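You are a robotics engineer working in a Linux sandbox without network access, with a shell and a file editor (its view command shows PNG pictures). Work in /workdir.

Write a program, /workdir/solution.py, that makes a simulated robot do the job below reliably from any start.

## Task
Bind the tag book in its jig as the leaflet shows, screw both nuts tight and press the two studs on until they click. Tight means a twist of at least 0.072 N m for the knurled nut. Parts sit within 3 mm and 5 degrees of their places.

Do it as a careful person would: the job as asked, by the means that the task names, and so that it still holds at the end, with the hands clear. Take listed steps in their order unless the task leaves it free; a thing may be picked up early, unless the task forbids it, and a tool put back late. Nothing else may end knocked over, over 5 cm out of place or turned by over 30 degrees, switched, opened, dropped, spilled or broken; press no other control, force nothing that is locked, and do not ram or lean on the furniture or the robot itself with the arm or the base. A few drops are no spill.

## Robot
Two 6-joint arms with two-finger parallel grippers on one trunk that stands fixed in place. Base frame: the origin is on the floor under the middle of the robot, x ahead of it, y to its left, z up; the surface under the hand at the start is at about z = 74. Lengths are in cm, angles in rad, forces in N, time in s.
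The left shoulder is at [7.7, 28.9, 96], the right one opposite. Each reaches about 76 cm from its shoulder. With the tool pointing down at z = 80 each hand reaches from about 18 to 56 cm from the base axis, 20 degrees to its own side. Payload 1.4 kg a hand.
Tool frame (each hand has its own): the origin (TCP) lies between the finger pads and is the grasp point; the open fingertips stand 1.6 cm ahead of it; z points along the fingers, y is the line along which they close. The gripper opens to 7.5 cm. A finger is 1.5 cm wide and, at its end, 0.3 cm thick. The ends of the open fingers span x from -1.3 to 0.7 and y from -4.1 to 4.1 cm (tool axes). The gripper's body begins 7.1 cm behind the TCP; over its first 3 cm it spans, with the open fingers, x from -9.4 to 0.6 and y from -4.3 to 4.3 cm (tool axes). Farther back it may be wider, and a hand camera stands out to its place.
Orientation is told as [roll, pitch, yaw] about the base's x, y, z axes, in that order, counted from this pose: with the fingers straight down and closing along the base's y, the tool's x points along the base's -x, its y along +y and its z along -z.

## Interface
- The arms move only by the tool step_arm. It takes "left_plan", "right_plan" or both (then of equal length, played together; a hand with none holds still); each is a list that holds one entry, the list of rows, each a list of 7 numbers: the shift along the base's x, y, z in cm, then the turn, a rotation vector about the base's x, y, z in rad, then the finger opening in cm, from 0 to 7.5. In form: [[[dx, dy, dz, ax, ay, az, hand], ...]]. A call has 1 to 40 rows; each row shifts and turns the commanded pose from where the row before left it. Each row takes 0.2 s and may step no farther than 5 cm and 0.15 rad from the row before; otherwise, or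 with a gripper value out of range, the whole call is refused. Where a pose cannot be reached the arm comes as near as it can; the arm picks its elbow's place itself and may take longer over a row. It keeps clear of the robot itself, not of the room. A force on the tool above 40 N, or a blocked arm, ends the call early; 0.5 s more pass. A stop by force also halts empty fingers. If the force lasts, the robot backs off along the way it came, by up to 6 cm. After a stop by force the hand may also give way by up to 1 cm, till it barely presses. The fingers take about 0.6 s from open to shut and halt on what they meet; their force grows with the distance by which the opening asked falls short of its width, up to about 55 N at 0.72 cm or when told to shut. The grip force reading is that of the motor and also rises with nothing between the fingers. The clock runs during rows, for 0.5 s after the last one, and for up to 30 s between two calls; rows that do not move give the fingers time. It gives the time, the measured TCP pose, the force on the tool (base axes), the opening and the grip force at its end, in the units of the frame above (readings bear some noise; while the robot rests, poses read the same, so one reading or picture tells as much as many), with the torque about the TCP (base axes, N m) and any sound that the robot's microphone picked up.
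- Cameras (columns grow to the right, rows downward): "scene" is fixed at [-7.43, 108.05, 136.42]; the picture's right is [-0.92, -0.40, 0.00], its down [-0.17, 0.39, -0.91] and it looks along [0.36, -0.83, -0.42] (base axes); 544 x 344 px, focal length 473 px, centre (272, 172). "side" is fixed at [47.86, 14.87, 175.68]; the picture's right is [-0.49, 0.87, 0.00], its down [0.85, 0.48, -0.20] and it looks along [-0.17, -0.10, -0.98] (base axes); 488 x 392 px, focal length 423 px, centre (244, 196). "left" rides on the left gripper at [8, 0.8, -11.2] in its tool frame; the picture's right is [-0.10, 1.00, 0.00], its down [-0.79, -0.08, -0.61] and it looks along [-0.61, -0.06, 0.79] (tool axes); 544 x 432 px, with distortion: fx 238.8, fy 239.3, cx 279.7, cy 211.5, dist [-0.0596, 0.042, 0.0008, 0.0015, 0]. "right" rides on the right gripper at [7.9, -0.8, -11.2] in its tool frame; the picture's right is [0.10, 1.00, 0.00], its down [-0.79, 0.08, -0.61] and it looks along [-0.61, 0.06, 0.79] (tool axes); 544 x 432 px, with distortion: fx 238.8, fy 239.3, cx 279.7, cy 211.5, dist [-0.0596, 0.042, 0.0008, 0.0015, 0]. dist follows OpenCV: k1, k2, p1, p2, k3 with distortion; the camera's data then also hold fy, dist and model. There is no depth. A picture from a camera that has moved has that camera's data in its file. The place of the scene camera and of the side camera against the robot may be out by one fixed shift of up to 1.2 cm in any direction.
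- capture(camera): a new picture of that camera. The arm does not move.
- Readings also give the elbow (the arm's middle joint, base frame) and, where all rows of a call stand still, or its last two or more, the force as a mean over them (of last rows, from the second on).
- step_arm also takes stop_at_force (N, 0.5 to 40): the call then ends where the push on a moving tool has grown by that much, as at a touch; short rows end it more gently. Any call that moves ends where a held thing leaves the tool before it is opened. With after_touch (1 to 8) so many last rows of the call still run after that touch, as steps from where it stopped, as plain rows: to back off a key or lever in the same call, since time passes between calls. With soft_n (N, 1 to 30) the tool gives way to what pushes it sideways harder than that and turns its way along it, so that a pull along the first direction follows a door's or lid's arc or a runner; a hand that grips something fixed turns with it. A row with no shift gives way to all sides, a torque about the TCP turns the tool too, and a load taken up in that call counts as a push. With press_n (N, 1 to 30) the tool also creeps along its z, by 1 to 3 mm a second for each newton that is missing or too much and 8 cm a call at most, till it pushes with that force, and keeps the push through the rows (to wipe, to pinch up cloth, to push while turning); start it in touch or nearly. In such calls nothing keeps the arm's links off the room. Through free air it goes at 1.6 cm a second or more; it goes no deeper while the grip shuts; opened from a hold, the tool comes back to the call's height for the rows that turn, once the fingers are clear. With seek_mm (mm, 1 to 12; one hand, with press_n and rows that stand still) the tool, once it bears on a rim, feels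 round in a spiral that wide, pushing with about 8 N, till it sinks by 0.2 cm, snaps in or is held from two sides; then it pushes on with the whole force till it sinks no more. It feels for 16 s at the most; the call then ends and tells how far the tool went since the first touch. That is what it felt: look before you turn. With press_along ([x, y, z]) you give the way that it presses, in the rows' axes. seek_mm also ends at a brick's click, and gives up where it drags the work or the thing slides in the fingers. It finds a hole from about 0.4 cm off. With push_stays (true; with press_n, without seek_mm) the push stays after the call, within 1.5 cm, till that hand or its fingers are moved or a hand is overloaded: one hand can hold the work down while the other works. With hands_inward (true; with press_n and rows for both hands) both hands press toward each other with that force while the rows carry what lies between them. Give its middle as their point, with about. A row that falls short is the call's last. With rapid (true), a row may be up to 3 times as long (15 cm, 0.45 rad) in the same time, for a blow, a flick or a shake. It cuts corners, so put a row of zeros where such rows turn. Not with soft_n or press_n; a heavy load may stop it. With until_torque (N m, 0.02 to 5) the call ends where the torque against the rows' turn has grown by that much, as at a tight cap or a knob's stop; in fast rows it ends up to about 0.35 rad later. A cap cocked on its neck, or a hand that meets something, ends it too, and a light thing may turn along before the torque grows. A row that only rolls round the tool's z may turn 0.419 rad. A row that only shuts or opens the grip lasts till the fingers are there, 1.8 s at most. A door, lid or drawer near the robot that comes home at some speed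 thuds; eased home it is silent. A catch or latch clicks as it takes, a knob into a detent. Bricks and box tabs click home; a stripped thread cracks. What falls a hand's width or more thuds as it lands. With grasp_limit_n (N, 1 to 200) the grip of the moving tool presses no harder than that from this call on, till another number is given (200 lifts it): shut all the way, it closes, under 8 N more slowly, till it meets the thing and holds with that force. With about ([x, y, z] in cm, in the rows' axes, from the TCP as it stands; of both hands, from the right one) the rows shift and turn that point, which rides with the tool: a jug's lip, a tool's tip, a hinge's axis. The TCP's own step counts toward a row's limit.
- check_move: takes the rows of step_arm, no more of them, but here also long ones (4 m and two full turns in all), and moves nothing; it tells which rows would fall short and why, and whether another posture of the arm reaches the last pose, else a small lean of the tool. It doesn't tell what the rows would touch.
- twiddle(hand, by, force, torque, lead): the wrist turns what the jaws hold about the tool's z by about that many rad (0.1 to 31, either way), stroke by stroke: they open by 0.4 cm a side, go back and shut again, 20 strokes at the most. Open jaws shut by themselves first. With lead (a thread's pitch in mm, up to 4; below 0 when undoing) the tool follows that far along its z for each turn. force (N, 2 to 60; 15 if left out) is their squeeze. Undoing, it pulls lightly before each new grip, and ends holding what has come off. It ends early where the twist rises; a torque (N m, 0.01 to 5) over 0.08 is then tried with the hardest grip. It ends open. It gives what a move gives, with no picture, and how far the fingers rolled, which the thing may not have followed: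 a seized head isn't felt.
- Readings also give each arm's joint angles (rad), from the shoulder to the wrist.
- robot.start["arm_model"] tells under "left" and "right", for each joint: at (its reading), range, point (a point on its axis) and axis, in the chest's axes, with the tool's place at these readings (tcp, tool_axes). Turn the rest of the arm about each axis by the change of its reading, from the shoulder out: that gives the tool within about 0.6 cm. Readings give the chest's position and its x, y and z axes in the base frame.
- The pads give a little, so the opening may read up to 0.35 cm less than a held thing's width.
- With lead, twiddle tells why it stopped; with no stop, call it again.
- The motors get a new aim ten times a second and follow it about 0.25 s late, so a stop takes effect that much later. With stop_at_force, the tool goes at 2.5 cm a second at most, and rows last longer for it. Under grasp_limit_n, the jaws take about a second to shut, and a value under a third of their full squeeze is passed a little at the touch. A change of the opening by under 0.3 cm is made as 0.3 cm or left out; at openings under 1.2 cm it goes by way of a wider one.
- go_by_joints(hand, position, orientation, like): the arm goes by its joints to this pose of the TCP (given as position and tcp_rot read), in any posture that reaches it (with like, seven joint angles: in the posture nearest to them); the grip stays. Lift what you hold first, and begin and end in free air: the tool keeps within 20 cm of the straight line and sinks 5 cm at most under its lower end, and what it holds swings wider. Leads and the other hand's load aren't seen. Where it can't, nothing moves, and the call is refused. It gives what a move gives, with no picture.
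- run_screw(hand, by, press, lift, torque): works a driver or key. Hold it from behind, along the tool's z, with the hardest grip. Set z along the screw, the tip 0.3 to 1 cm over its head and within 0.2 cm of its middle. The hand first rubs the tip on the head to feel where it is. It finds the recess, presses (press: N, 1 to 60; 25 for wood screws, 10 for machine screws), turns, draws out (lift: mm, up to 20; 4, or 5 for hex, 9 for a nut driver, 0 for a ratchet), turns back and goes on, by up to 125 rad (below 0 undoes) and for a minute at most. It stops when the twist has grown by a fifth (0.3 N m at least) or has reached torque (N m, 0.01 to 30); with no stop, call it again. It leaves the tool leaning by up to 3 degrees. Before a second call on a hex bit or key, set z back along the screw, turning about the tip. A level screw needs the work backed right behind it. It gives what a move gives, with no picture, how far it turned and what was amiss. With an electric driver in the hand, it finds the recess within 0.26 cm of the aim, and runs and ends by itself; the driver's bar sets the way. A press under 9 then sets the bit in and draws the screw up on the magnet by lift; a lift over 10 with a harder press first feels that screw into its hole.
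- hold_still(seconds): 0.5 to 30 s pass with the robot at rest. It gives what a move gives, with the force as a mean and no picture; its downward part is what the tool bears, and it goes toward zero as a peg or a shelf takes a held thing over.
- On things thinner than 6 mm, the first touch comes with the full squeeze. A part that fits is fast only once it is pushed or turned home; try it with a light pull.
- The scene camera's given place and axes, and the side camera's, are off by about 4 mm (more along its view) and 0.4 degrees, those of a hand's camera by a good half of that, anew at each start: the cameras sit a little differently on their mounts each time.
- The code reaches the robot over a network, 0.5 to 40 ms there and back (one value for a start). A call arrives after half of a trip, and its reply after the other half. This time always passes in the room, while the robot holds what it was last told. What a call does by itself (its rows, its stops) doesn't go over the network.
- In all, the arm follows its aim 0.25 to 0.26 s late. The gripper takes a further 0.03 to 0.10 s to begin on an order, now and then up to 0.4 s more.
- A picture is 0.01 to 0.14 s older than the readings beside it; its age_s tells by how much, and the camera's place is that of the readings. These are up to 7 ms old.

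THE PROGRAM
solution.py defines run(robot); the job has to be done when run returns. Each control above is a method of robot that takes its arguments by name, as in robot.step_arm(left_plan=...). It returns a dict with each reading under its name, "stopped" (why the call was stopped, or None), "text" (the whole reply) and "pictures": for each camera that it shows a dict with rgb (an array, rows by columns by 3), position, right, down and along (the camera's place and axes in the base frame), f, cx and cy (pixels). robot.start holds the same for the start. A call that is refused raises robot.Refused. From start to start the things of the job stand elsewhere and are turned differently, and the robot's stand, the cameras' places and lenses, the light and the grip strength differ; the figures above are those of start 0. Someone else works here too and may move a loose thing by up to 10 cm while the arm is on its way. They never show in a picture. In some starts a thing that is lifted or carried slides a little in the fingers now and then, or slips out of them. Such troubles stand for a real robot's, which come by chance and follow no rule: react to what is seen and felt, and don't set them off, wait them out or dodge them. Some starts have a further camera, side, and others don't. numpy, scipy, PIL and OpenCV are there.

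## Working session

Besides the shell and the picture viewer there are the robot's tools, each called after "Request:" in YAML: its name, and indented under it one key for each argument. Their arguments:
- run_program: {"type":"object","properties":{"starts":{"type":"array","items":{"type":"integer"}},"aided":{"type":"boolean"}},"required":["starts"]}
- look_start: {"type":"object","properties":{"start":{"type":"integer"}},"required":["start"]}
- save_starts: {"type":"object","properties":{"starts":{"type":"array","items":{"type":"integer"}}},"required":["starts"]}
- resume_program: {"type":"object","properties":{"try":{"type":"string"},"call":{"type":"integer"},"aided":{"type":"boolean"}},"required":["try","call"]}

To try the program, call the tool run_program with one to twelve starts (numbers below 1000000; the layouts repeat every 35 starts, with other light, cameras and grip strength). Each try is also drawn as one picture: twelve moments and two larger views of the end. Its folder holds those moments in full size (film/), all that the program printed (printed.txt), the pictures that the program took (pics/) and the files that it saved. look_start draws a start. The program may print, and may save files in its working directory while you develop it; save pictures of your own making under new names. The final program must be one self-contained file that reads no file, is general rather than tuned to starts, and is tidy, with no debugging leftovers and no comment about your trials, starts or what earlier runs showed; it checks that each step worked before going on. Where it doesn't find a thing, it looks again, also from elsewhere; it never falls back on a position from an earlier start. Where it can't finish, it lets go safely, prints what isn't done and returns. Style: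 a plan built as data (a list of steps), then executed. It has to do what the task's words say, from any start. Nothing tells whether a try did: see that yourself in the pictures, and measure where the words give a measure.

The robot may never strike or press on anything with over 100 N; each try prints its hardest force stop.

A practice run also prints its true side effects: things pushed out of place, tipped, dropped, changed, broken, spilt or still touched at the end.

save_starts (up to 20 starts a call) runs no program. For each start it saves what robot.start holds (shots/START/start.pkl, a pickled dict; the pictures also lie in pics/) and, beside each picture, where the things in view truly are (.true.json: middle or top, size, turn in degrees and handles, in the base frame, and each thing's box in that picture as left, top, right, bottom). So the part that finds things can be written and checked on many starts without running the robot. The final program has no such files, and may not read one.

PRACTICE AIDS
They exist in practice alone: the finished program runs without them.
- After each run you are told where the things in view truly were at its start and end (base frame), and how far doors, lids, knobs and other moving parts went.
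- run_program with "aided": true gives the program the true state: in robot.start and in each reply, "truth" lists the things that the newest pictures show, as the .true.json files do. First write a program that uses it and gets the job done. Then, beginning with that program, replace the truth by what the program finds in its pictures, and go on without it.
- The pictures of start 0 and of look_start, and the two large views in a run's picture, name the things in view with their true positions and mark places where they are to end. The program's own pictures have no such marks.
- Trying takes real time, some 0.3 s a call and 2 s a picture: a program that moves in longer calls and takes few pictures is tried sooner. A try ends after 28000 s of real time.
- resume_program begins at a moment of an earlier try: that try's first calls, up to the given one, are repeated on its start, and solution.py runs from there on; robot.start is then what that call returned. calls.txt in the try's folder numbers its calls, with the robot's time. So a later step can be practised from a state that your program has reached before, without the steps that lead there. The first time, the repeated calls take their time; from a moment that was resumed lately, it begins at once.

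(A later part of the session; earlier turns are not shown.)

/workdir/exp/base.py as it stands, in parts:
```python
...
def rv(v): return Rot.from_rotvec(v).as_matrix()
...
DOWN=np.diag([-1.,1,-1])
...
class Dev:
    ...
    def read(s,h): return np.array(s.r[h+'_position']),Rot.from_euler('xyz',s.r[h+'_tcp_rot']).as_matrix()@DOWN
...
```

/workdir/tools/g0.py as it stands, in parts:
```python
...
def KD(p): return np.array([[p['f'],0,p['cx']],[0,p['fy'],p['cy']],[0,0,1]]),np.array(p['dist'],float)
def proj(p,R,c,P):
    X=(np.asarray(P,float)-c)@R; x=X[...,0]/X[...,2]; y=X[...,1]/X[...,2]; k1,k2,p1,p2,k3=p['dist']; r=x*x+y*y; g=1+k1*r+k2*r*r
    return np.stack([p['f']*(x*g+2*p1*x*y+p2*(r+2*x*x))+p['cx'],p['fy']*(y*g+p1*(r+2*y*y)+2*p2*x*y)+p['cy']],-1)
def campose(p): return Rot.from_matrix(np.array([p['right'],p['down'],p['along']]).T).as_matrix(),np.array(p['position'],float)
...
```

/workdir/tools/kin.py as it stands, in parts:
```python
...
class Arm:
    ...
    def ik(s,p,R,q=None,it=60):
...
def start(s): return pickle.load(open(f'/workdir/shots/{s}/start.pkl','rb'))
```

View /workdir/v/a.png

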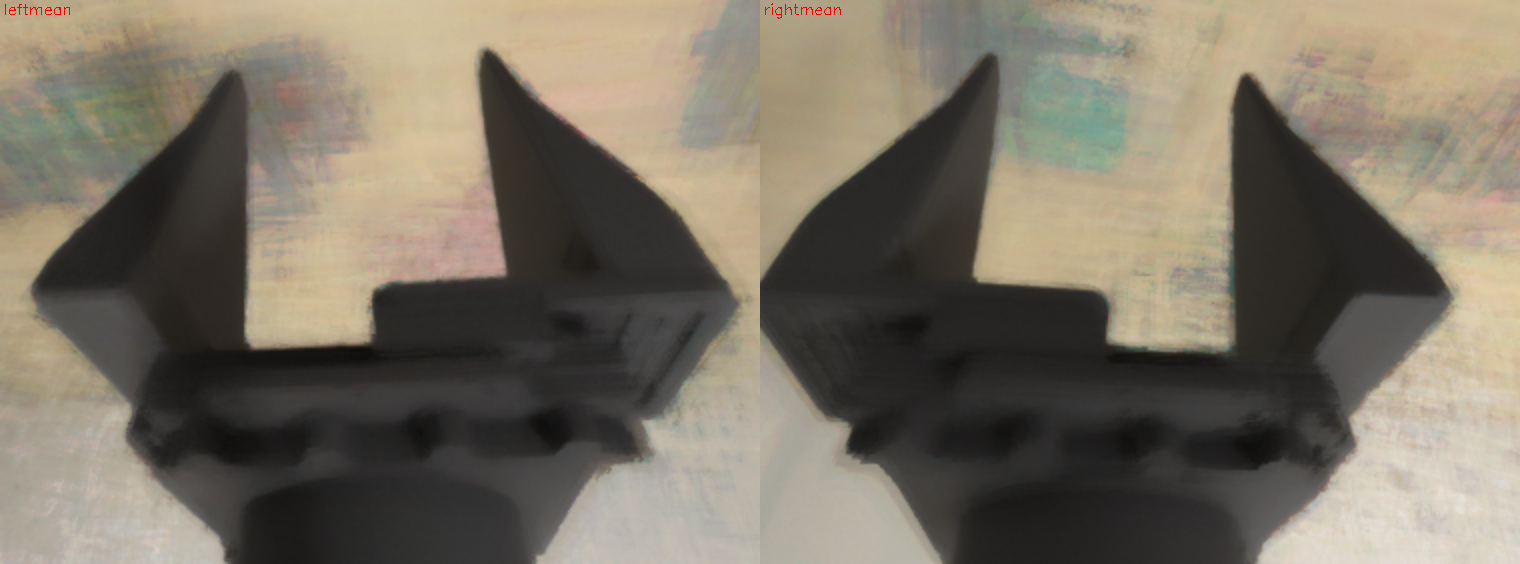

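```bash
cd /workdir/tools; cat > f2.py <<'E'
from g0 import *
np.set_printoptions(precision=2)
d=start(0); p=d['pictures']['left']
def mount(h):
    M=[]
    for s in range(35):
        d=start(s); p=d['pictures'][h]; R,c=campose(p)
        Rt=Rot.from_euler('xyz',d[h+'_tcp_rot']).as_matrix()@DOWN
        M.append(np.r_[Rt.T@(c-d[h+'_position']),Rot.from_matrix(Rt.T@R).as_rotvec()])
    M=np.median(M,0); return rv(M[3:]),M[:3]
def rays(p,uv):
    K,D=KD(p); x=cv2.undistortPoints(np.array(uv,float).reshape(-1,1,2),K,D).reshape(-1,2); return np.c_[x,np.ones(len(x))]
if __name__=='__main__':
    R,c=mount('left'); print(R,c)
    im=np.median([start(s)['pictures']['left']['rgb'] for s in range(35)],0).max(2)
    for v in [176,178,180,183,186,188,190,193,196,200,205,210,215,220,230,240,250,260,270,280,290,300,315]:
        row=im[v]-110; z=np.nonzero(row[100:479]*row[101:480]<0)[0]+100; u=z+row[z]/(row[z]-row[z+1])
        o=[]
        for k,ui in enumerate(u):
            r=R@rays(p,[ui,v])[0]; inner=(ui<280 and row[z[k]]<0) or (ui>280 and row[z[k]]>0)
            t=(np.sign(ui-280)*3.745-c[1])/r[1] if inner else (0.65-c[0])/r[0]
            o.append(('i' if inner else 'o')+str(c+t*r))
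        print(v,*o)
E
python3 f2.py
```

```text
[[-0.1  -0.79 -0.61]
 [ 1.   -0.08 -0.06]
 [-0.   -0.61  0.79]] [  7.96   0.77 -11.19]
176 i[0.63 3.75 1.31] o[0.65 4.01 1.23]
178 i[0.4  3.75 1.48] o[0.65 4.1  0.98]
180 i[0.16 3.75 1.64] o[0.65 4.14 0.74]
183 i[ 4.06 -3.75 -3.95] o[ 0.65 -7.27  2.3 ] i[ 3.84 -3.75 -3.58] o[ 0.65 -6.81  2.23] i[ 3.59 -3.75 -3.18] i[-0.05  3.75  1.63] o[0.65 4.19 0.4 ]
186 o[ 0.65 -7.04  1.89] i[ 3.7  -3.75 -3.58] o[ 0.65 -4.22  1.42] i[ 0.37 -3.75  1.79] i[-0.33  3.75  1.74] o[0.65 4.23 0.08]
188 o[ 0.65 -6.9   1.63] o[ 0.65 -4.27  1.2 ] i[-0.45  3.75  1.68] o[ 0.65  4.28 -0.14]
190 o[ 0.65 -7.52  1.49] i[ 3.91 -3.75 -4.18] o[ 0.65 -7.27  1.45] i[ 3.83 -3.75 -4.05] o[ 0.65 -4.3   0.97] i[ 0.08 -3.75  1.77] i[-0.55  3.75  1.61] o[ 0.65  4.3  -0.34]
193 o[ 0.65 -7.29  1.11] o[ 0.65 -4.35  0.65] i[-0.17 -3.75  1.8 ] i[-0.69  3.75  1.47] o[ 0.65  4.4  -0.65]
196 o[ 0.65 -4.42  0.34] i[-0.42 -3.75  1.82] i[-0.84  3.75  1.35] o[ 0.65  4.48 -0.94]
200 o[ 0.65 -6.73  0.27] i[ 3.11 -3.75 -3.65] o[ 0.65 -4.45 -0.06] i[-0.71 -3.75  1.77] i[-0.99  3.75  1.13] o[ 0.65  4.55 -1.32]
205 o[ 0.65 -4.54 -0.53] i[-1.13 -3.75  1.78] i[-1.24  3.75  0.94] o[ 0.65  4.74 -1.77]
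210 o[ 0.65 -4.59 -0.98] i[-1.07 -3.75  1.16] i[-1.42  3.75  0.64] o[ 0.65  4.9  -2.19]
215 o[ 0.65 -4.79 -1.39] i[-1.42 -3.75  1.06] i[-1.65  3.75  0.43] o[ 0.65  5.08 -2.6 ]
220 o[ 0.65 -4.97 -1.78] i[-1.54 -3.75  0.7 ] i[-1.84  3.75  0.18] o[ 0.65  5.23 -2.98]
230 o[ 0.65 -5.5  -2.49] i[-1.82 -3.75  0.04] i[-2.14  3.75 -0.42] o[ 0.65  5.6  -3.69]
240 o[ 0.65 -5.58 -3.19] i[-2.11 -3.75 -0.57] i[-2.5   3.75 -0.92] o[ 0.65  5.78 -4.31]
250 o[ 0.65 -5.72 -3.82] i[-2.4  -3.75 -1.14] i[-2.79  3.75 -1.46] o[ 0.65  5.97 -4.88]
260 o[ 0.65 -6.   -4.38] i[-2.93 -3.75 -1.47] i[-3.04  3.75 -2.01] o[ 0.65  6.07 -5.39]
270 o[ 0.65 -6.15 -4.92] i[-3.17 -3.75 -2.05] i[-3.36  3.75 -2.48] o[ 0.65  6.06 -5.85]
280 o[ 0.65 -6.32 -5.41] i[-3.49 -3.75 -2.53] i[-3.61  3.75 -2.99] o[ 0.65  6.06 -6.27]
290 o[ 0.65 -6.32 -5.87] i[-3.81 -3.75 -3.01] i[-30.44   3.75  14.38] o[ 0.65  6.1  -6.67]
300 o[ 0.65 -6.04 -6.31] i[-4.03 -3.75 -3.53] i[ 49.52   3.75 -37.04] o[ 0.65  6.04 -7.02]
315 i[-4.44 -3.75 -4.22] i[ 51.86   3.75 -35.24]
```

```bash
cd /workdir/tools; cat > f3.py <<'E'
# bundle of the finger outline (tool frame, left hand; right hand mirrored)
from f2 import *
import scipy.sparse as sp
MIR=np.diag([1.,-1,1])
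groups=[]
for s in range(35):
    d=start(s)
    for h in ('left','right'): groups.append((h,[(d['pictures'][h],d[h+'_opening'])]))
for s in (0,10,11):
    L=[e for e in pickle.load(open(f'../runs/006_start{s}/log.pkl','rb')) if e['kind']=='pic' and e['cam']=='left']
    groups.append(('left',[(L[i]['pic'],L[i]['r']['left_opening']) for i in (0,2,5,7,10,13,14,15,16,17,18,21)]))
M={h:mount(h) for h in ('left','right')}
# chain from the outer side's base over the tip to the inner side's base; y counted from the pad outward
N=np.array([(0.65,1.9,-3.7),(0.65,1.15,-2.2),(0.65,0.8,-1.3),(0.65,0.5,0.1),(0.65,0.28,1.35),(0.65,0.0,1.45),(-0.3,0,1.7),(-0.85,0,1.33),(-1.65,0,0.43),(-2.5,0,-0.92),(-3.6,0,-3.0)])
cnt=[5,4,5,5,2,4,3,5,6,8]
def pts(N,op):
    P=[];T=[];I=[]
    for s in (-1,1):
        for i,n in enumerate(cnt):
            if op<1.4 and i>4: continue
            t=((np.arange(n)+0.5)/n)[:,None]; a,b=N[i],N[i+1]; q=a+t*(b-a); q[:,1]=s*(q[:,1]+op/2); d=(b-a)*[1,s,1]
            P.append(q);T.append(np.tile(d*s,(n,1)));I+=[i]*n
    return np.vstack(P),np.vstack(T),np.array(I)
def meas2(img,uv,n,w):
    s=np.arange(-w-1,w+1.01,0.5); m=(uv[:,None]+s[None,:,None]*n[:,None]).astype(np.float32)
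    prof=cv2.remap(img,m[...,0],m[...,1],cv2.INTER_CUBIC)
    g=prof[:,2:]-prof[:,:-2]; s=s[1:-1]
    dark=np.minimum.accumulate(prof,1)[:,1:-1]
    i=np.argmax((g*np.exp(-0.5*(s/w)**2))[:,1:-1],1)+1; a=np.arange(len(i))
    l,c,r=g[a,i-1],g[a,i],g[a,i+1]
    return s[i]+0.5*np.clip(0.5*(l-r)/np.minimum(l-2*c+r,-1e-6),-1,1),c
X=np.zeros((len(groups),6)); N0=N.copy()
def cam(h,x): R,c=M[h]; return rv(x[:3])@R,c+x[3:]
SG=np.r_[[np.radians(0.25)]*3,[0.2]*3]
for it,w in enumerate((9,6,4,3,2,2,1.5,1.5,1.5)):
    H=np.zeros((N.size+X.size,)*2); b=np.zeros(len(H)); res=[];rid=[]
    for gi,(h,ps) in enumerate(groups):
        for p,op in ps:
            P,T,I=pts(N,op); R,c=cam(h,X[gi]); uv=proj(p,R,c,P); t=proj(p,R,c,P+0.01*T)-uv; t/=np.linalg.norm(t,axis=1)[:,None]; n=np.c_[-t[:,1],t[:,0]]
            if it==0 and gi==0: print((n[:3]*[-1,0]).sum())
            d,g=meas2(p['rgb'].max(2).astype(np.float32),uv,n,w); ok=g>12
            f=lambda N_,x:((proj(p,*cam(h,x),pts(N_,op)[0])-uv)*n).sum(1)
            Jx=np.array([f(N,X[gi]+1e-4*e)/1e-4 for e in np.eye(6)]).T
            Jn=np.array([f(N+1e-4*e.reshape(N.shape),X[gi])/1e-4 for e in np.eye(N.size)]).T if it>=2 else np.zeros((len(d),N.size))
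            W=ok/(1+(d/(w/4))**2)/0.3**2
            idx=np.r_[np.arange(N.size),N.size+6*gi+np.arange(6)]; Jm=np.c_[Jn,Jx]
            H[np.ix_(idx,idx)]+=Jm.T@(W[:,None]*Jm); b[idx]+=Jm.T@(W*d); res+=list(d[ok]);rid+=list(I[ok])
    pr=np.r_[np.full(N.size,1/0.15**2),np.tile(1/SG**2,len(groups))]
    dx=np.linalg.solve(H+np.diag(pr),b-pr*np.r_[(N-N0).ravel(),X.ravel()])
    N=N+dx[:N.size].reshape(N.shape); X=X+dx[N.size:].reshape(X.shape)
    print(w,np.median(np.abs(res)))
res=np.array(res);rid=np.array(rid)
print([round(float(np.median(np.abs(res[rid==i]))),2) for i in range(len(cnt))])
print(N); np.set_printoptions(precision=3)
for k in (0,1): print(X[k:70:2].mean(0),X[k:70:2].std(0))
print(X[70:],X[[0,20,22]])
print(M['left'],M['right'])
pickle.dump((N,X),open('f3.pkl','wb'))
E
time python3 f3.py
```

```text
1.9744880001153875
9 2.0041547981090844
6 0.354165717959404
4 0.3011060208082199
3 0.10277112573385239
2 0.08646547049283981
2 0.08208635449409485
1.5 0.07970767468214035
1.5 0.07845189049839973
1.5 0.07910306751728058
[0.06, 0.06, 0.07, 0.07, 0.09, 0.09, 0.09, 0.09, 0.08, 0.09]
[[ 0.64  1.8  -3.74]
 [ 0.65  1.13 -2.17]
 [ 0.63  0.74 -1.21]
 [ 0.62  0.53  0.08]
 [ 0.63  0.25  1.53]
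 [ 0.54  0.02  1.55]
 [-0.39  0.01  1.52]
 [-0.64  0.01  1.38]
 [-1.68  0.    0.16]
 [-2.59  0.06 -0.83]
 [-4.12  0.17 -2.53]]
[-0.001 -0.    -0.001 -0.04   0.016 -0.012] [0.003 0.002 0.002 0.193 0.145 0.181]
[-0.001  0.    -0.001  0.075  0.003 -0.016] [0.002 0.002 0.002 0.214 0.147 0.204]
[[-0.002 -0.    -0.002  0.514 -0.062 -0.165]
 [-0.001 -0.002  0.001 -0.23  -0.039  0.109]
 [-0.    -0.     0.003 -0.271  0.153  0.109]] [[-0.     0.001  0.     0.504 -0.022 -0.166]
 [-0.002 -0.002  0.    -0.228 -0.054  0.091]
 [-0.     0.     0.002 -0.282  0.141  0.121]]
(array([[-0.098, -0.787, -0.609],
       [ 0.995, -0.077, -0.06 ],
       [-0.   , -0.612,  0.791]]), array([  7.964,   0.772, -11.191])) (array([[ 0.098, -0.787, -0.609],
       [ 0.995,  0.077,  0.06 ],
       [-0.   , -0.612,  0.791]]), array([  7.947,  -0.793, -11.18 ]))
real	0m12.049s
user	0m12.119s
sys	0m0.108s
```

```bash
cd /workdir; mkdir -p src; cat > src/10_geometry.py <<'E'


# ---------------------------------------------------------------- geometry

X, Y, Z = np.eye(3)
DOWN = np.diag([-1.0, 1.0, -1.0])       # tool axes with the fingers straight down


def rotation(vector):
    return cv2.Rodrigues(np.asarray(vector, float).reshape(3, 1))[0]


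def rotation_vector(matrix):
    return Rotation.from_matrix(matrix).as_rotvec()


def frame(origin=(0, 0, 0), axes=np.eye(3)):
    pose = np.eye(4)
    pose[:3, :3], pose[:3, 3] = axes, origin
    return pose


def upright(origin, yaw=0.0):
    return frame(origin, rotation(yaw * Z))


def inverse(pose):
    return frame(-pose[:3, :3].T @ pose[:3, 3], pose[:3, :3].T)


def carry(pose, points):
    return np.asarray(points, float) @ pose[:3, :3].T + pose[:3, 3]


def nudge(twist):
    """The small motion for a twist (shift, then rotation vector)."""
    return frame(twist[:3], rotation(twist[3:]))


def twist_of(pose):
    return np.r_[pose[:3, 3], rotation_vector(pose[:3, :3])]


def shifted(pose, by):
    return frame(pose[:3, 3] + by, pose[:3, :3])


def difference(goal, pose):
    """Shift and turn, in the common outer axes, that take pose to goal."""
    return np.r_[goal[:3, 3] - pose[:3, 3], rotation_vector(goal[:3, :3] @ pose[:3, :3].T)]


def between(first, second, share):
    step = share * difference(second, first)
    return frame(first[:3, 3] + step[:3], rotation(step[3:]) @ first[:3, :3])


def yaw_of(pose):
    return np.arctan2(pose[1, 0] - pose[0, 1], pose[0, 0] + pose[1, 1])


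def lean_of(pose):
    return np.arccos(np.clip(pose[2, 2], -1, 1))


def unit(vectors):
    return vectors / (np.linalg.norm(vectors, axis=-1, keepdims=True) + 1e-12)


def attitude(yaw, tilt):
    """Tool axes: tilted about the closing line (positive raises the camera), then turned about the vertical."""
    return rotation(yaw * Z) @ rotation(tilt * Y) @ DOWN
E
cat > src/20_shapes.py <<'E'


# ---------------------------------------------------------------- shapes
# An edge is sampled as rows of (point, direction).

def line(start, end, spacing=0.25):
    start, end = np.array(start, float), np.array(end, float)
    length = np.linalg.norm(end - start)
    margin = min(0.2, length / 3) / length
    shares = np.linspace(margin, 1 - margin, max(2, int(length / spacing)))[:, None]
    return np.hstack([start + shares * (end - start), 0 * shares + unit(end - start)])


def oval(x, y, z, half_x, half_y=None, count=24):
    half_y = half_y or half_x
    angle = (np.arange(count) + 0.5) * 2 * np.pi / count
    along = unit(np.c_[-half_x * np.sin(angle), half_y * np.cos(angle), 0 * angle])
    return np.c_[x + half_x * np.cos(angle), y + half_y * np.sin(angle), z + 0 * angle, along]


class Prism:
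    """An upright convex solid; its corners run anticlockwise."""

    def __init__(self, corners, foot, top, show=("top", "foot")):
        self.corners, self.foot, self.top, self.show = np.array(corners, float), foot, top, show
        ahead = np.roll(self.corners, -1, axis=0)
        outward = unit((ahead - self.corners)[:, ::-1] * [1, -1])
        self.normals = np.vstack([np.c_[outward, np.zeros(len(outward))], Z, -Z])
        self.levels = np.r_[(outward * self.corners).sum(1), top, -foot]
        sides = [line([*a, top], [*b, top]) for a, b in zip(self.corners, ahead) if show]
        self.rim = np.vstack(sides) if sides else np.zeros((0, 6))

    def hides(self, points, eye, margin):
        """Which points the solid, grown by margin, hides from the eye."""
        room = self.levels + margin - self.normals @ eye
        rate = (points - eye) @ self.normals.T
        with np.errstate(divide="ignore", invalid="ignore"):
            share = room / rate
        enter = np.where(rate < 0, share, 0).max(1)
        leave = np.where(rate >= 0, share, 1).min(1)
        return enter < np.minimum(leave, 1)

    def edges(self, eye, focal):
        """The edges that face the eye and stand apart from each other in its picture."""
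        sight = eye - self.rim[:, :3]
        distance = np.linalg.norm(sight, axis=1)
        outward = np.cross(self.rim[:, 3:], Z)
        side_px = (self.top - self.foot) * focal * (sight * outward).sum(1) / distance ** 2
        found = [self.rim[(side_px < 0.4) | (side_px > 2.5)]] if "top" in self.show else []
        if "foot" in self.show:
            found.append(self.rim[side_px > 2.5] - [0, 0, self.top - self.foot, 0, 0, 0])
        return found


class Drum(Prism):
    """An upright cylinder."""

    def __init__(self, x, y, radius, foot, top, show=("top", "foot", "flanks")):
        super().__init__(oval(x, y, 0, radius, count=16)[:, :2], foot, top, ())
        self.middle, self.radius, self.show = np.array([x, y]), radius, show
        self.rim = oval(x, y, top, radius, count=32)

    def edges(self, eye, focal):
        found = super().edges(eye, focal)
        towards = eye[:2] - self.middle
        away = np.linalg.norm(towards)
        if "flanks" in self.show and away > 0.25 * abs(eye[2] - self.top) + self.radius:
            for angle in np.arctan2(towards[1], towards[0]) + np.arccos(self.radius / away) * np.array([1, -1]):
                x, y = self.middle + self.radius * np.array([np.cos(angle), np.sin(angle)])
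                found.append(line([x, y, self.foot], [x, y, self.top], 0.15))
        return found


def block(x0, x1, y0, y1, foot, top, show=("top", "foot")):
    return Prism([(x0, y0), (x1, y0), (x1, y1), (x0, y1)], foot, top, show)


class Shape:
    """Solids and flat marks that move as one."""

    def __init__(self, solids, marks=()):
        self.solids, self.marks = list(solids), list(marks)

    def hides(self, points, eye, margin):
        return np.any([solid.hides(points, eye, margin) for solid in self.solids], axis=0)

    def edges(self, eye, focal):
        found = np.vstack([edge for solid in self.solids for edge in solid.edges(eye, focal)] + self.marks)
        return found[~self.hides(found[:, :3], eye, -0.03)]


# Frames: the jig's origin is on its plate midway between the posts; that of a page or bar is on its underside
# midway between the holes; y points from the tag's tip to its holes. Round parts have it in the middle of the foot.
POST_X, POST_TOP, POST_RADIUS = 1.9, 5.7, 0.235
SHEET, BAR, WIDTH = 0.4, 0.8, 5.6
TAG = [(-2.8, 0.9), (-2.8, -10.3), (-1.6, -11.5), (1.6, -11.5), (2.8, -10.3), (2.8, 0.9)]


def holes(z):
    return [oval(x, 0, z, 0.27, count=10) for x in (-POST_X, POST_X)]


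def button():
    return Drum(0, -9.1, 1.1, SHEET, 1.1, ("top",))


JIG = Shape([block(-4.6, 4.6, -13.5, 2.9, -1.4, 0),
             block(2.85, 3.4, -8.8, -0.8, 0, 0.3, ("top",)), block(-3.4, -2.85, -8.8, -0.8, 0, 0.3, ("top",)),
             block(-1.4, 1.4, 0.95, 1.5, 0, 0.3, ("top",)), block(-1.4, 1.4, -12.1, -11.55, 0, 0.3, ("top",)),
             Prism(TAG, 0, SHEET, ()), button()]
            + [Drum(x, 0, POST_RADIUS, SHEET, POST_TOP - 0.15, ("flanks",)) for x in (-POST_X, POST_X)],
            [oval(0, -5.05, SHEET, 2.0, 1.3, 40)])
PAGE = Shape([Prism(TAG, 0, SHEET), button()], holes(SHEET))
COVER = Shape([Prism(TAG, 0, SHEET)], holes(SHEET))
SPACER = Shape([block(-2.8, 2.8, -0.7, 0.7, 0, BAR)], holes(BAR))

# A finger's outline in the tool frame, y counted outward from its pad: down its back, over its tip, up its slant.
FINGER = np.array([(0.64, 1.80, -3.74), (0.65, 1.13, -2.17), (0.63, 0.74, -1.21), (0.62, 0.53, 0.08),
                   (0.63, 0.25, 1.53), (0.54, 0.02, 1.55), (-0.39, 0.01, 1.52), (-0.64, 0.01, 1.38),
                   (-1.68, 0.00, 0.16), (-2.59, 0.06, -0.83), (-4.12, 0.17, -2.53)])
FINGER_ROOT = np.array([(0.65, 3.0, -6.0), (0.65, 3.0, -7.3), (0.65, 0.0, -7.3), (-7.0, 0.0, -5.6)])
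GRIPPER_BODY = np.array([(0.7, -9.0, -6.3), (0.7, 9.0, -6.3), (-9.0, 9.0, -7.0), (-9.0, -9.0, -7.0),
                         (-4.0, -9.0, -14.0), (-4.0, 9.0, -14.0)])


def finger_points(points, opening, side):
    return (points + [0, opening / 2, 0]) * [1, side, 1]


class Fingers:
    """The outline of both fingers as the hand's own camera sees it."""

    def __init__(self, opening):
        chains = [finger_points(FINGER, opening, side) for side in (-1, 1)]
        self.outline = np.vstack([line(a, b, 0.15) for chain in chains for a, b in zip(chain, chain[1:])])

    def edges(self, eye, focal):
        return self.outline
E
cat > src/30_picture.py <<'E'


# ---------------------------------------------------------------- pictures

class Fit:
    """A shape's pose in the camera's frame, with how well the picture backs it."""

    def __init__(self, pose, information=np.zeros((6, 6)), backed=0.0, count=0):
        self.pose, self.information, self.backed, self.count = pose, information, backed, count


class Picture:
    """One picture of a hand camera."""

    def __init__(self, data):
        self.rgb = data["rgb"].astype(np.float32)
        self.height, self.width = self.rgb.shape[:2]
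        self.focal = np.array([data["f"], data.get("fy", data["f"])])
        self.centre = np.array([data["cx"], data["cy"]]) - 0.5
        self.distortion = np.array(data.get("dist", np.zeros(5)), float)
        self.blind = np.zeros(self.rgb.shape[:2], np.uint8)
        smooth = cv2.GaussianBlur(self.rgb, (0, 0), 0.9)
        self.slopes = cv2.Sobel(smooth, -1, 1, 0) / 8, cv2.Sobel(smooth, -1, 0, 1) / 8

    def project(self, points):
        depth = np.maximum(points[..., 2], 0.5)
        x, y = points[..., 0] / depth, points[..., 1] / depth
        k1, k2, p1, p2, k3 = self.distortion
        r = np.minimum(x * x + y * y, 3.0)
        gain = 1 + r * (k1 + r * (k2 + r * k3))
        return self.centre + self.focal * np.stack([x * gain + 2 * p1 * x * y + p2 * (r + 2 * x * x),
                                                    y * gain + p1 * (r + 2 * y * y) + 2 * p2 * x * y], -1)

    def rays(self, pixels):
        lens = np.array([[self.focal[0], 0, self.centre[0]], [0, self.focal[1], self.centre[1]], [0, 0, 1]])
        flat = cv2.undistortPoints(np.asarray(pixels, float).reshape(-1, 1, 2), lens, self.distortion)
        return np.c_[flat.reshape(-1, 2), np.ones(len(flat))]

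    def sample(self, pixels, image=None):
        pixels = pixels.astype(np.float32)
        return cv2.remap(self.rgb if image is None else image, pixels[..., 0], pixels[..., 1], cv2.INTER_CUBIC,
                         borderMode=cv2.BORDER_REPLICATE)

    def blank_gripper(self, mount, opening):
        """Mark the pixels that the hand's own fingers and body cover."""
        finger = np.vstack([FINGER[4:], FINGER[:4]])
        for points in [GRIPPER_BODY] + [finger_points(part, opening, side) for side in (-1, 1)
                                        for part in (finger[[0, 1, 2, 3, 4, 9, 10]],
                                                     np.vstack([FINGER[[1, 2, 8, 10]], FINGER_ROOT]))]:
            pixels = self.project(carry(inverse(mount), points))
            cv2.fillConvexPoly(self.blind, cv2.convexHull(np.round(pixels).astype(np.int32)), 1)
        self.blind = cv2.dilate(self.blind, cv2.getStructuringElement(cv2.MORPH_ELLIPSE, (7, 7)))

    def shows(self, pixels, border=4):
        column, row = np.round(pixels).astype(int).T
        inside = (column >= border) & (column < self.width - border) & (row >= border) & (row < self.height - border)
        return inside & (self.blind[row * inside, column * inside] == 0)

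    def outline(self, shape, pose, others=()):
        """The shape's visible edge points, their pixels and the normals of the edges there."""
        edges = shape.edges(inverse(pose)[:3, 3], self.focal[0])
        points = carry(pose, edges[:, :3])
        pixels = self.project(points)
        seen = self.shows(pixels) & (points[:, 2] > 2)
        for other, its_pose in others:
            back = inverse(its_pose)
            seen &= ~other.hides(carry(back, points), back[:3, 3], 0.12)
        along = self.project(points + 0.01 * edges[:, 3:] @ pose[:3, :3].T) - pixels
        return edges[seen, :3], pixels[seen], unit(along[seen])[:, ::-1] * [1, -1]

    def align(self, shape, pose, others, reach):
        """Slide the outline over the picture; gives the best mean edge strength and the pose there."""
        points, pixels, normals = self.outline(shape, pose, others)
        if len(points) < 12:
            return 0.0, pose
        every = max(1, len(points) // 200)
        pixels, normals = pixels[::every], normals[::every]
        shifts = np.mgrid[-reach:reach + 1, -reach:reach + 1].reshape(2, -1).T
        column, row = np.moveaxis(np.round(pixels).astype(int) + shifts[:, None], -1, 0)
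        column, row = np.clip(column, 0, self.width - 1), np.clip(row, 0, self.height - 1)
        across = self.slopes[0][row, column] * normals[:, :1] + self.slopes[1][row, column] * normals[:, 1:]
        strength = np.sqrt((across ** 2).sum(-1))
        scores = (strength / (strength + 6) * (1 - self.blind[row, column])).mean(1)
        scores *= 1 - 0.08 * (shifts ** 2).sum(1) / max(reach, 1) ** 2
        best = scores.argmax()
        depth = carry(pose, points)[:, 2].mean()
        return scores[best], shifted(pose, np.r_[shifts[best] * depth / self.focal, 0])

    def edge_offsets(self, pixels, normals, reach):
        """How far along each normal the nearest clear edge lies, and whether there is one."""
        steps = np.arange(-reach - 1, reach + 1.01, 0.5)
        track = pixels[:, None] + steps[:, None] * normals[:, None]
        aside = 0.7 * normals[:, None, ::-1] * [1, -1]
        profile = (self.sample(track) + self.sample(track + aside) + self.sample(track - aside)) / 3
        slope = np.linalg.norm(profile[:, 2:] - profile[:, :-2], axis=2)
        before, here, after = slope[:, :-2], slope[:, 1:-1], slope[:, 2:]
        steps = steps[2:-2]
        worth = (here >= before) * (here >= after) * here / (here + 12) * np.exp(-0.5 * (steps / reach) ** 2)
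        best = np.arange(len(pixels)), worth.argmax(1)
        fine = 0.25 * (before[best] - after[best]) / np.minimum(before[best] - 2 * here[best] + after[best], -1e-6)
        return steps[best[1]] + np.clip(fine, -0.5, 0.5), (worth[best] > 0) & (here[best] > 6)

    def fit(self, shape, guess, spread, others=(), start=None, reaches=(4, 3, 2.5, 2, 2, 1.5, 1.5)):
        """Refine a pose on the picture's edges. spread: how far the guess may be out, along and about its axes."""
        pose = guess if start is None else start
        prior = np.diag(1 / np.square(spread))
        result = Fit(pose)
        for reach in reaches:
            points, pixels, normals = self.outline(shape, pose, others)
            if len(points) < 12:
                return Fit(pose)
            offsets, clear = self.edge_offsets(pixels, normals, reach)
            rates = np.stack([((self.project(carry(pose @ nudge(1e-4 * axis), points)) - pixels) * normals).sum(1)
                              for axis in np.eye(6)], 1) / 1e-4
            astray, step = twist_of(inverse(guess) @ pose), np.zeros(6)
            for scale in (reach / 2, reach / 4, reach / 5):
                weights = clear / (1 + ((offsets - rates @ step) / scale) ** 2) ** 2 / EDGE_NOISE ** 2
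                information = rates.T @ (weights[:, None] * rates)
                step = np.linalg.solve(information + prior, rates.T @ (weights * offsets) - prior @ astray)
            pose = pose @ nudge(step)
            good = clear & (np.abs(offsets - rates @ step) < 0.6)
            result = Fit(pose, information, good.mean(), int(good.sum()))
        return result


EDGE_NOISE = 0.6        # px; covers the errors that neighbouring samples share
E
cat > src/00_head.py <<'E'
"""Bind the tag book."""
import cv2
import numpy as np
from scipy.optimize import least_squares
from scipy.spatial.transform import Rotation
E
cat > tools/lib.py <<'E'
import glob,pickle,json,sys
for f in sorted(glob.glob('/workdir/src/[0-8]*.py')): exec(compile(open(f).read(),f,'exec'))
np.set_printoptions(linewidth=200,suppress=True,precision=3)
def start(s): return pickle.load(open(f'/workdir/shots/{s}/start.pkl','rb'))
def truth(s):
    T={}
    for f in glob.glob(f'/workdir/shots/{s}/pics/*.true.json'):
        for t in json.load(open(f))['things']: T[(t['name'],tuple(t['centre']))]=t
    return list(T.values())
def campose(p): return frame(p['position'],Rotation.from_matrix(np.array([p['right'],p['down'],p['along']]).T).as_matrix())
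def toolpose(r,h): return frame(r[h+'_position'],Rotation.from_euler('xyz',r[h+'_tcp_rot']).as_matrix()@DOWN)
def overlay(pic,items,box=None,s=4):
    box=box or (0,0,pic.width,pic.height)
    im=pic.rgb.copy(); im[pic.blind>0]+=[25,0,0]
    im=cv2.resize(np.clip(im,0,255).astype(np.uint8)[box[1]:box[3],box[0]:box[2],::-1],None,fx=s,fy=s,interpolation=cv2.INTER_CUBIC)
    for k,it in enumerate(items):
        uv=it if isinstance(it,np.ndarray) else pic.outline(*it)[1]
        for u in uv: cv2.circle(im,tuple(np.round((u-box[:2]+0.5)*s-0.5).astype(int).tolist()),1,[(0,255,0),(255,0,255),(255,255,0),(0,0,255)][k%4],-1)
    return im
def grid(ims,cols,out):
    H=max(i.shape[0] for i in ims);W=max(i.shape[1] for i in ims)
    ims=[cv2.copyMakeBorder(i,0,H-i.shape[0],0,W-i.shape[1],0) for i in ims]
    while len(ims)%cols: ims.append(ims[0]*0)
    cv2.imwrite(out,np.vstack([np.hstack(ims[i:i+cols]) for i in range(0,len(ims),cols)]))
E
cat > tools/e1.py <<'E'
from lib import *
import kin,time
rows=[];ims=[]
for run,s in (('005',0),('006',0),('006',10),('006',11)):
    d=start(s); A=kin.Arm(d['arm_model']['left']); jig=[t for t in truth(s) if 'jig' in t['name']][0]['centre']; TJ=frame([jig[0],jig[1]+5.3,75.4])
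    m0=inverse(toolpose(d,'left'))@campose(d['pictures']['left'])
    P=Picture(d['pictures']['left']); F=Fingers(7.49); g=inverse(m0)
    sc,st=P.align(F,g,(),12); f=P.fit(F,g,[.25,.25,.25,.004,.004,.004],start=st); mount=inverse(f.pose); print(sc,f.backed,twist_of(inverse(m0)@mount),mount[:3,3]-m0[:3,3])
    corr=np.eye(4)
    for i,e in enumerate([e for e in pickle.load(open(f'../runs/{run}_start{s}/log.pkl','rb')) if e['kind']=='pic' and e['cam']=='left']):
        if e['tag']=='push' or (run=='005' and i>13): continue
        P=Picture(e['pic']); P.blank_gripper(mount,e['r']['left_opening'])
        T=toolpose(e['r'],'left'); g=inverse(T@mount)@TJ
        best=None
        for yaw in (-.04,0,.04):
            sc,st=P.align(JIG,g@upright([0,0,0],yaw),(),24)
            if best is None or sc>best[0]: best=sc,st
        f=P.fit(JIG,g,[2,2,2,.08,.08,.08],start=best[1],reaches=(6,5,4,3,2.5,2,2,1.5,1.5))
        Tt=TJ@inverse(f.pose)@inverse(mount); dd=difference(Tt,T)
        q=np.array(e['r']['left_joint angles'])[kin.J]; qr=A.ik(T[:3,3],T[:3,:3],q)[0]; qt=A.ik(Tt[:3,3],Tt[:3,:3],q)[0]; qc=A.ik(*e['cmd'],q)[0]
        sd=np.sqrt(np.diag(np.linalg.inv(f.information+1e-6*np.eye(6))))
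        if run=='006' and s==10 or run=='005': print(e['tag'],'%.2f %.2f %d'%(best[0],f.backed,f.count),dd[:3].round(2),np.degrees(dd[3:]).round(1),'dq',np.round((qt-qr)*1000),'cmd',np.round((qc-qr)*1000))
        rows.append(dict(run=run,s=s,qr=qr,qc=qc,fit=f.__dict__,TJ=TJ,mount=mount,tag=e['tag']))
        if s==10 and i in (2,5,8,19): ims.append(overlay(P,[(JIG,f.pose)],(120,0,440,320),2.5))
pickle.dump(rows,open('e1.pkl','wb')); grid(ims,2,'../v/a.png')
E
cd tools; time python3 e1.py
```

```text
0.7947156171654558 1.0 [-0.08  -0.307 -0.418  0.    -0.001 -0.001] [ 0.504 -0.032 -0.143]
B 0.73 0.88 526 [-0.3   0.1   0.24] [-2.1  0.3  1.8] dq [-13. -28.  41. -31. -32.  26.] cmd [ -6.  -7.  -3.   0. -17. -10.]
B 0.71 0.89 504 [-0.24  0.1   0.33] [-2.1  0.5  1.7] dq [-14. -23.  30. -22. -33.  25.] cmd [ -1.  26.  -1.  -6. -18.  -4.]
step 0.70 0.88 486 [-0.21  0.12  0.31] [-1.9  0.6  1.7] dq [-13. -19.  25. -17. -31.  25.] cmd [ -4.  32. -32.  19. -16.  -6.]
step 0.64 0.86 462 [-0.15  0.3   0.24] [-1.9  0.7  2. ] dq [-18. -18.  25. -17. -33.  23.] cmd [  1. -13.   6.  -7. -15.   4.]
step 0.67 0.88 481 [-0.14  0.35  0.28] [-1.9  0.6  2.1] dq [-19. -20.  27. -19. -31.  25.] cmd [  5. -21.   3.  -4. -12.  11.]
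step 0.68 0.88 481 [-0.23  0.18  0.3 ] [-1.9  0.5  1.8] dq [-15. -22.  29. -21. -31.  25.] cmd [ -1.  20. -22.  13. -13.  -0.]
step 0.71 0.90 507 [-0.23  0.1   0.32] [-2.   0.5  1.8] dq [-14. -21.  26. -19. -32.  26.] cmd [ -5.   7.   1.  10. -17.  -8.]
step 0.68 0.89 501 [-0.12  0.35  0.34] [-1.9  0.6  2. ] dq [-19. -19.  23. -14. -32.  23.] cmd [  9.  19. -20.   9. -12.  12.]
step 0.65 0.86 476 [-0.17  0.36  0.31] [-2.   0.4  1.9] dq [-18. -26.  36. -26. -30.  23.] cmd [  4.  27. -25.   7.  -7.   8.]
step 0.72 0.90 503 [-0.22  0.11  0.3 ] [-2.   0.5  1.8] dq [-14. -21.  29. -22. -32.  26.] cmd [ -6.   9.   3.   4. -12.  -9.]
step 0.69 0.86 470 [-0.2   0.1   0.25] [-1.9  0.7  1.8] dq [-14. -16.  22. -15. -32.  25.] cmd [ -3.  -3. -23.  15. -11.  -7.]
step 0.68 0.87 484 [-0.22  0.13  0.3 ] [-2.   0.6  1.8] dq [-14. -21.  28. -20. -32.  25.] cmd [ -3.  11.   2.  -7. -11.  -7.]
step 0.70 0.88 490 [-0.19  0.15  0.36] [-2.1  0.5  1.8] dq [-15. -22.  28. -21. -33.  26.] cmd [ -3.  26.  10. -13. -12.  -6.]
step 0.67 0.88 478 [-0.22  0.14  0.31] [-2.   0.5  1.9] dq [-14. -22.  30. -22. -32.  26.] cmd [ -3.   9. -14.  13. -11.  -5.]
0.7947156171654558 1.0 [-0.08  -0.307 -0.418  0.    -0.001 -0.001] [ 0.504 -0.032 -0.143]
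0.8455397067538843 0.961038961038961 [-0.04   0.059  0.214 -0.001 -0.001  0.001] [-0.173 -0.056  0.134]
N 0.71 0.93 408 [0.05 0.63 0.01] [ 1.   2.1 -0.3] dq [-12.  51. -88.  77.  -2. -18.] cmd [ 3.  9. -3.  4. 11. 14.]
N 0.70 0.81 457 [-0.02  0.64 -0.07] [ 1.2  2.2 -0.2] dq [-11.  44. -70.  70.   1. -14.] cmd [  4. -28.   3.  -7.   9. -11.]
N 0.71 0.82 474 [-0.07  0.77 -0.38] [ 1.1  2.3 -0.4] dq [-15.  26. -33.  47.  -8. -22.] cmd [  3. -32.  18. -17.  10.  -7.]
N 0.73 0.82 475 [-0.14  0.54 -0.27] [ 1.1  2.1 -0.8] dq [-10.  25. -34.  47.  -7. -23.] cmd [-5.  8. -9.  5.  8.  8.]
N 0.71 0.85 486 [-0.15  0.52 -0.36] [ 1.1  2.2 -0.6] dq [-10.  28. -34.  47.  -5. -20.] cmd [ -5. -27.  14.   4.  -5. -11.]
D 0.66 0.79 417 [-0.17  0.55 -0.25] [ 1.2  2.2 -0.5] dq [ -9.  27. -37.  55.  -3. -18.] cmd [ -6. -14.  -9.   8. -11. -14.]
D 0.62 0.81 395 [-0.17  0.58 -0.3 ] [ 1.1  2.4 -0.3] dq [-10.  29. -40.  59.  -2. -15.] cmd [ -4. -27.  14. -14. -11. -13.]
B 0.64 0.84 484 [ 0.    0.61 -0.18] [ 1.   2.3 -0.3] dq [-13.  37. -57.  71.  -3. -20.] cmd [ -2.  19. -14.   9. -14. -12.]
B 0.66 0.91 490 [-0.03  0.46 -0.2 ] [ 0.9  2.4 -0.5] dq [-10.  43. -69.  78.  -4. -19.] cmd [ -5.  28. -22.  16. -17.  -9.]
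B 0.62 0.85 471 [-0.05  0.45 -0.26] [ 1.1  2.5 -0.5] dq [ -9.  42. -62.  76.  -0. -19.] cmd [ -4. -18.   4. -12. -13.  11.]
B 0.63 0.84 486 [ 0.03  0.59 -0.2 ] [ 0.9  2.3 -0.1] dq [-13.  38. -59.  71.  -2. -16.] cmd [ -1.  18. -17.  15. -13.  -9.]
B 0.64 0.84 475 [-0.05  0.38 -0.15] [ 0.7  2.5 -0.5] dq [ -9.  44. -71.  80.  -5. -19.] cmd [ -6.  17. -14.   7.  12.  -8.]
B 0.60 0.68 378 [ 0.07 -0.   -0.12] [ 2.4  2.6 -0.4] dq [   8.   61. -106.  103.   23.   -2.] cmd [  3.  -4.  11. -12.  -7.  10.]
B 0.66 0.93 489 [ 0.09  0.71 -0.19] [ 0.8  2.4 -0.3] dq [-17.  46. -73.  74. -10. -22.] cmd [ -3.  27. -23.  21.   9.   2.]
B 0.64 0.85 492 [ 0.08  0.59 -0.18] [ 0.6  2.8 -0.6] dq [ -16.   61. -102.   92.  -14.  -26.] cmd [ -5.  33. -33.  22.   8.   5.]
N 0.71 0.86 469 [-0.23  0.48 -0.18] [ 0.6  2.1 -0.7] dq [ -9.  25. -30.  42.  -6. -21.] cmd [ -3. -30.  12.  -7.  15.  10.]
D 0.74 0.93 430 [-0.09  0.21  0.05] [ 1.3  1.9 -0.4] dq [  0.  46. -84.  76.  10.  -7.] cmd [ -6.  32. -32.  22. -10.   6.]
D 0.64 0.93 385 [-0.02  0.5  -0.02] [1.  2.2 0. ] dq [ -9.  40. -64.  66.   3.  -9.] cmd [  2. -20.   3. -10.  11. -10.]
A 0.67 0.96 394 [ 0.02  0.11 -0.24] [ 0.6  2.4 -0.5] dq [ -2.  39. -62.  72.   3. -12.] cmd [ -8. -24.   3.  -5. -16.   9.]
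A 0.74 0.96 347 [ 0.22  0.18 -0.19] [ 0.5  2.9 -0.2] dq [ -4.  49. -81.  87.   4.  -8.] cmd [ -0.  -3. -28.  23. -17. -14.]
A 0.77 0.98 383 [ 0.09  0.15 -0.09] [ 0.3  2.2 -0.2] dq [ -3.  35. -58.  65.   1.  -9.] cmd [ -3.  32. -33.  23. -11. -17.]
A 0.76 0.99 418 [ 0.18  0.3  -0.1 ] [ 0.3  2.3 -0.1] dq [ -7.  38. -63.  72.   1. -10.] cmd [ -0.  21.  -1.   6. -19. -13.]
A 0.72 0.99 390 [ 0.07  0.13 -0.16] [ 0.3  2.3 -0.3] dq [ -3.  36. -55.  64.   0. -11.] cmd [ -2. -14.   0.  -4. -13. -10.]
0.8852299542407809 1.0 [ 0.086  0.075  0.213  0.001 -0.001  0.002] [-0.198  0.067  0.123]
real	0m12.236s
user	0m11.474s
sys	0m0.867s
```

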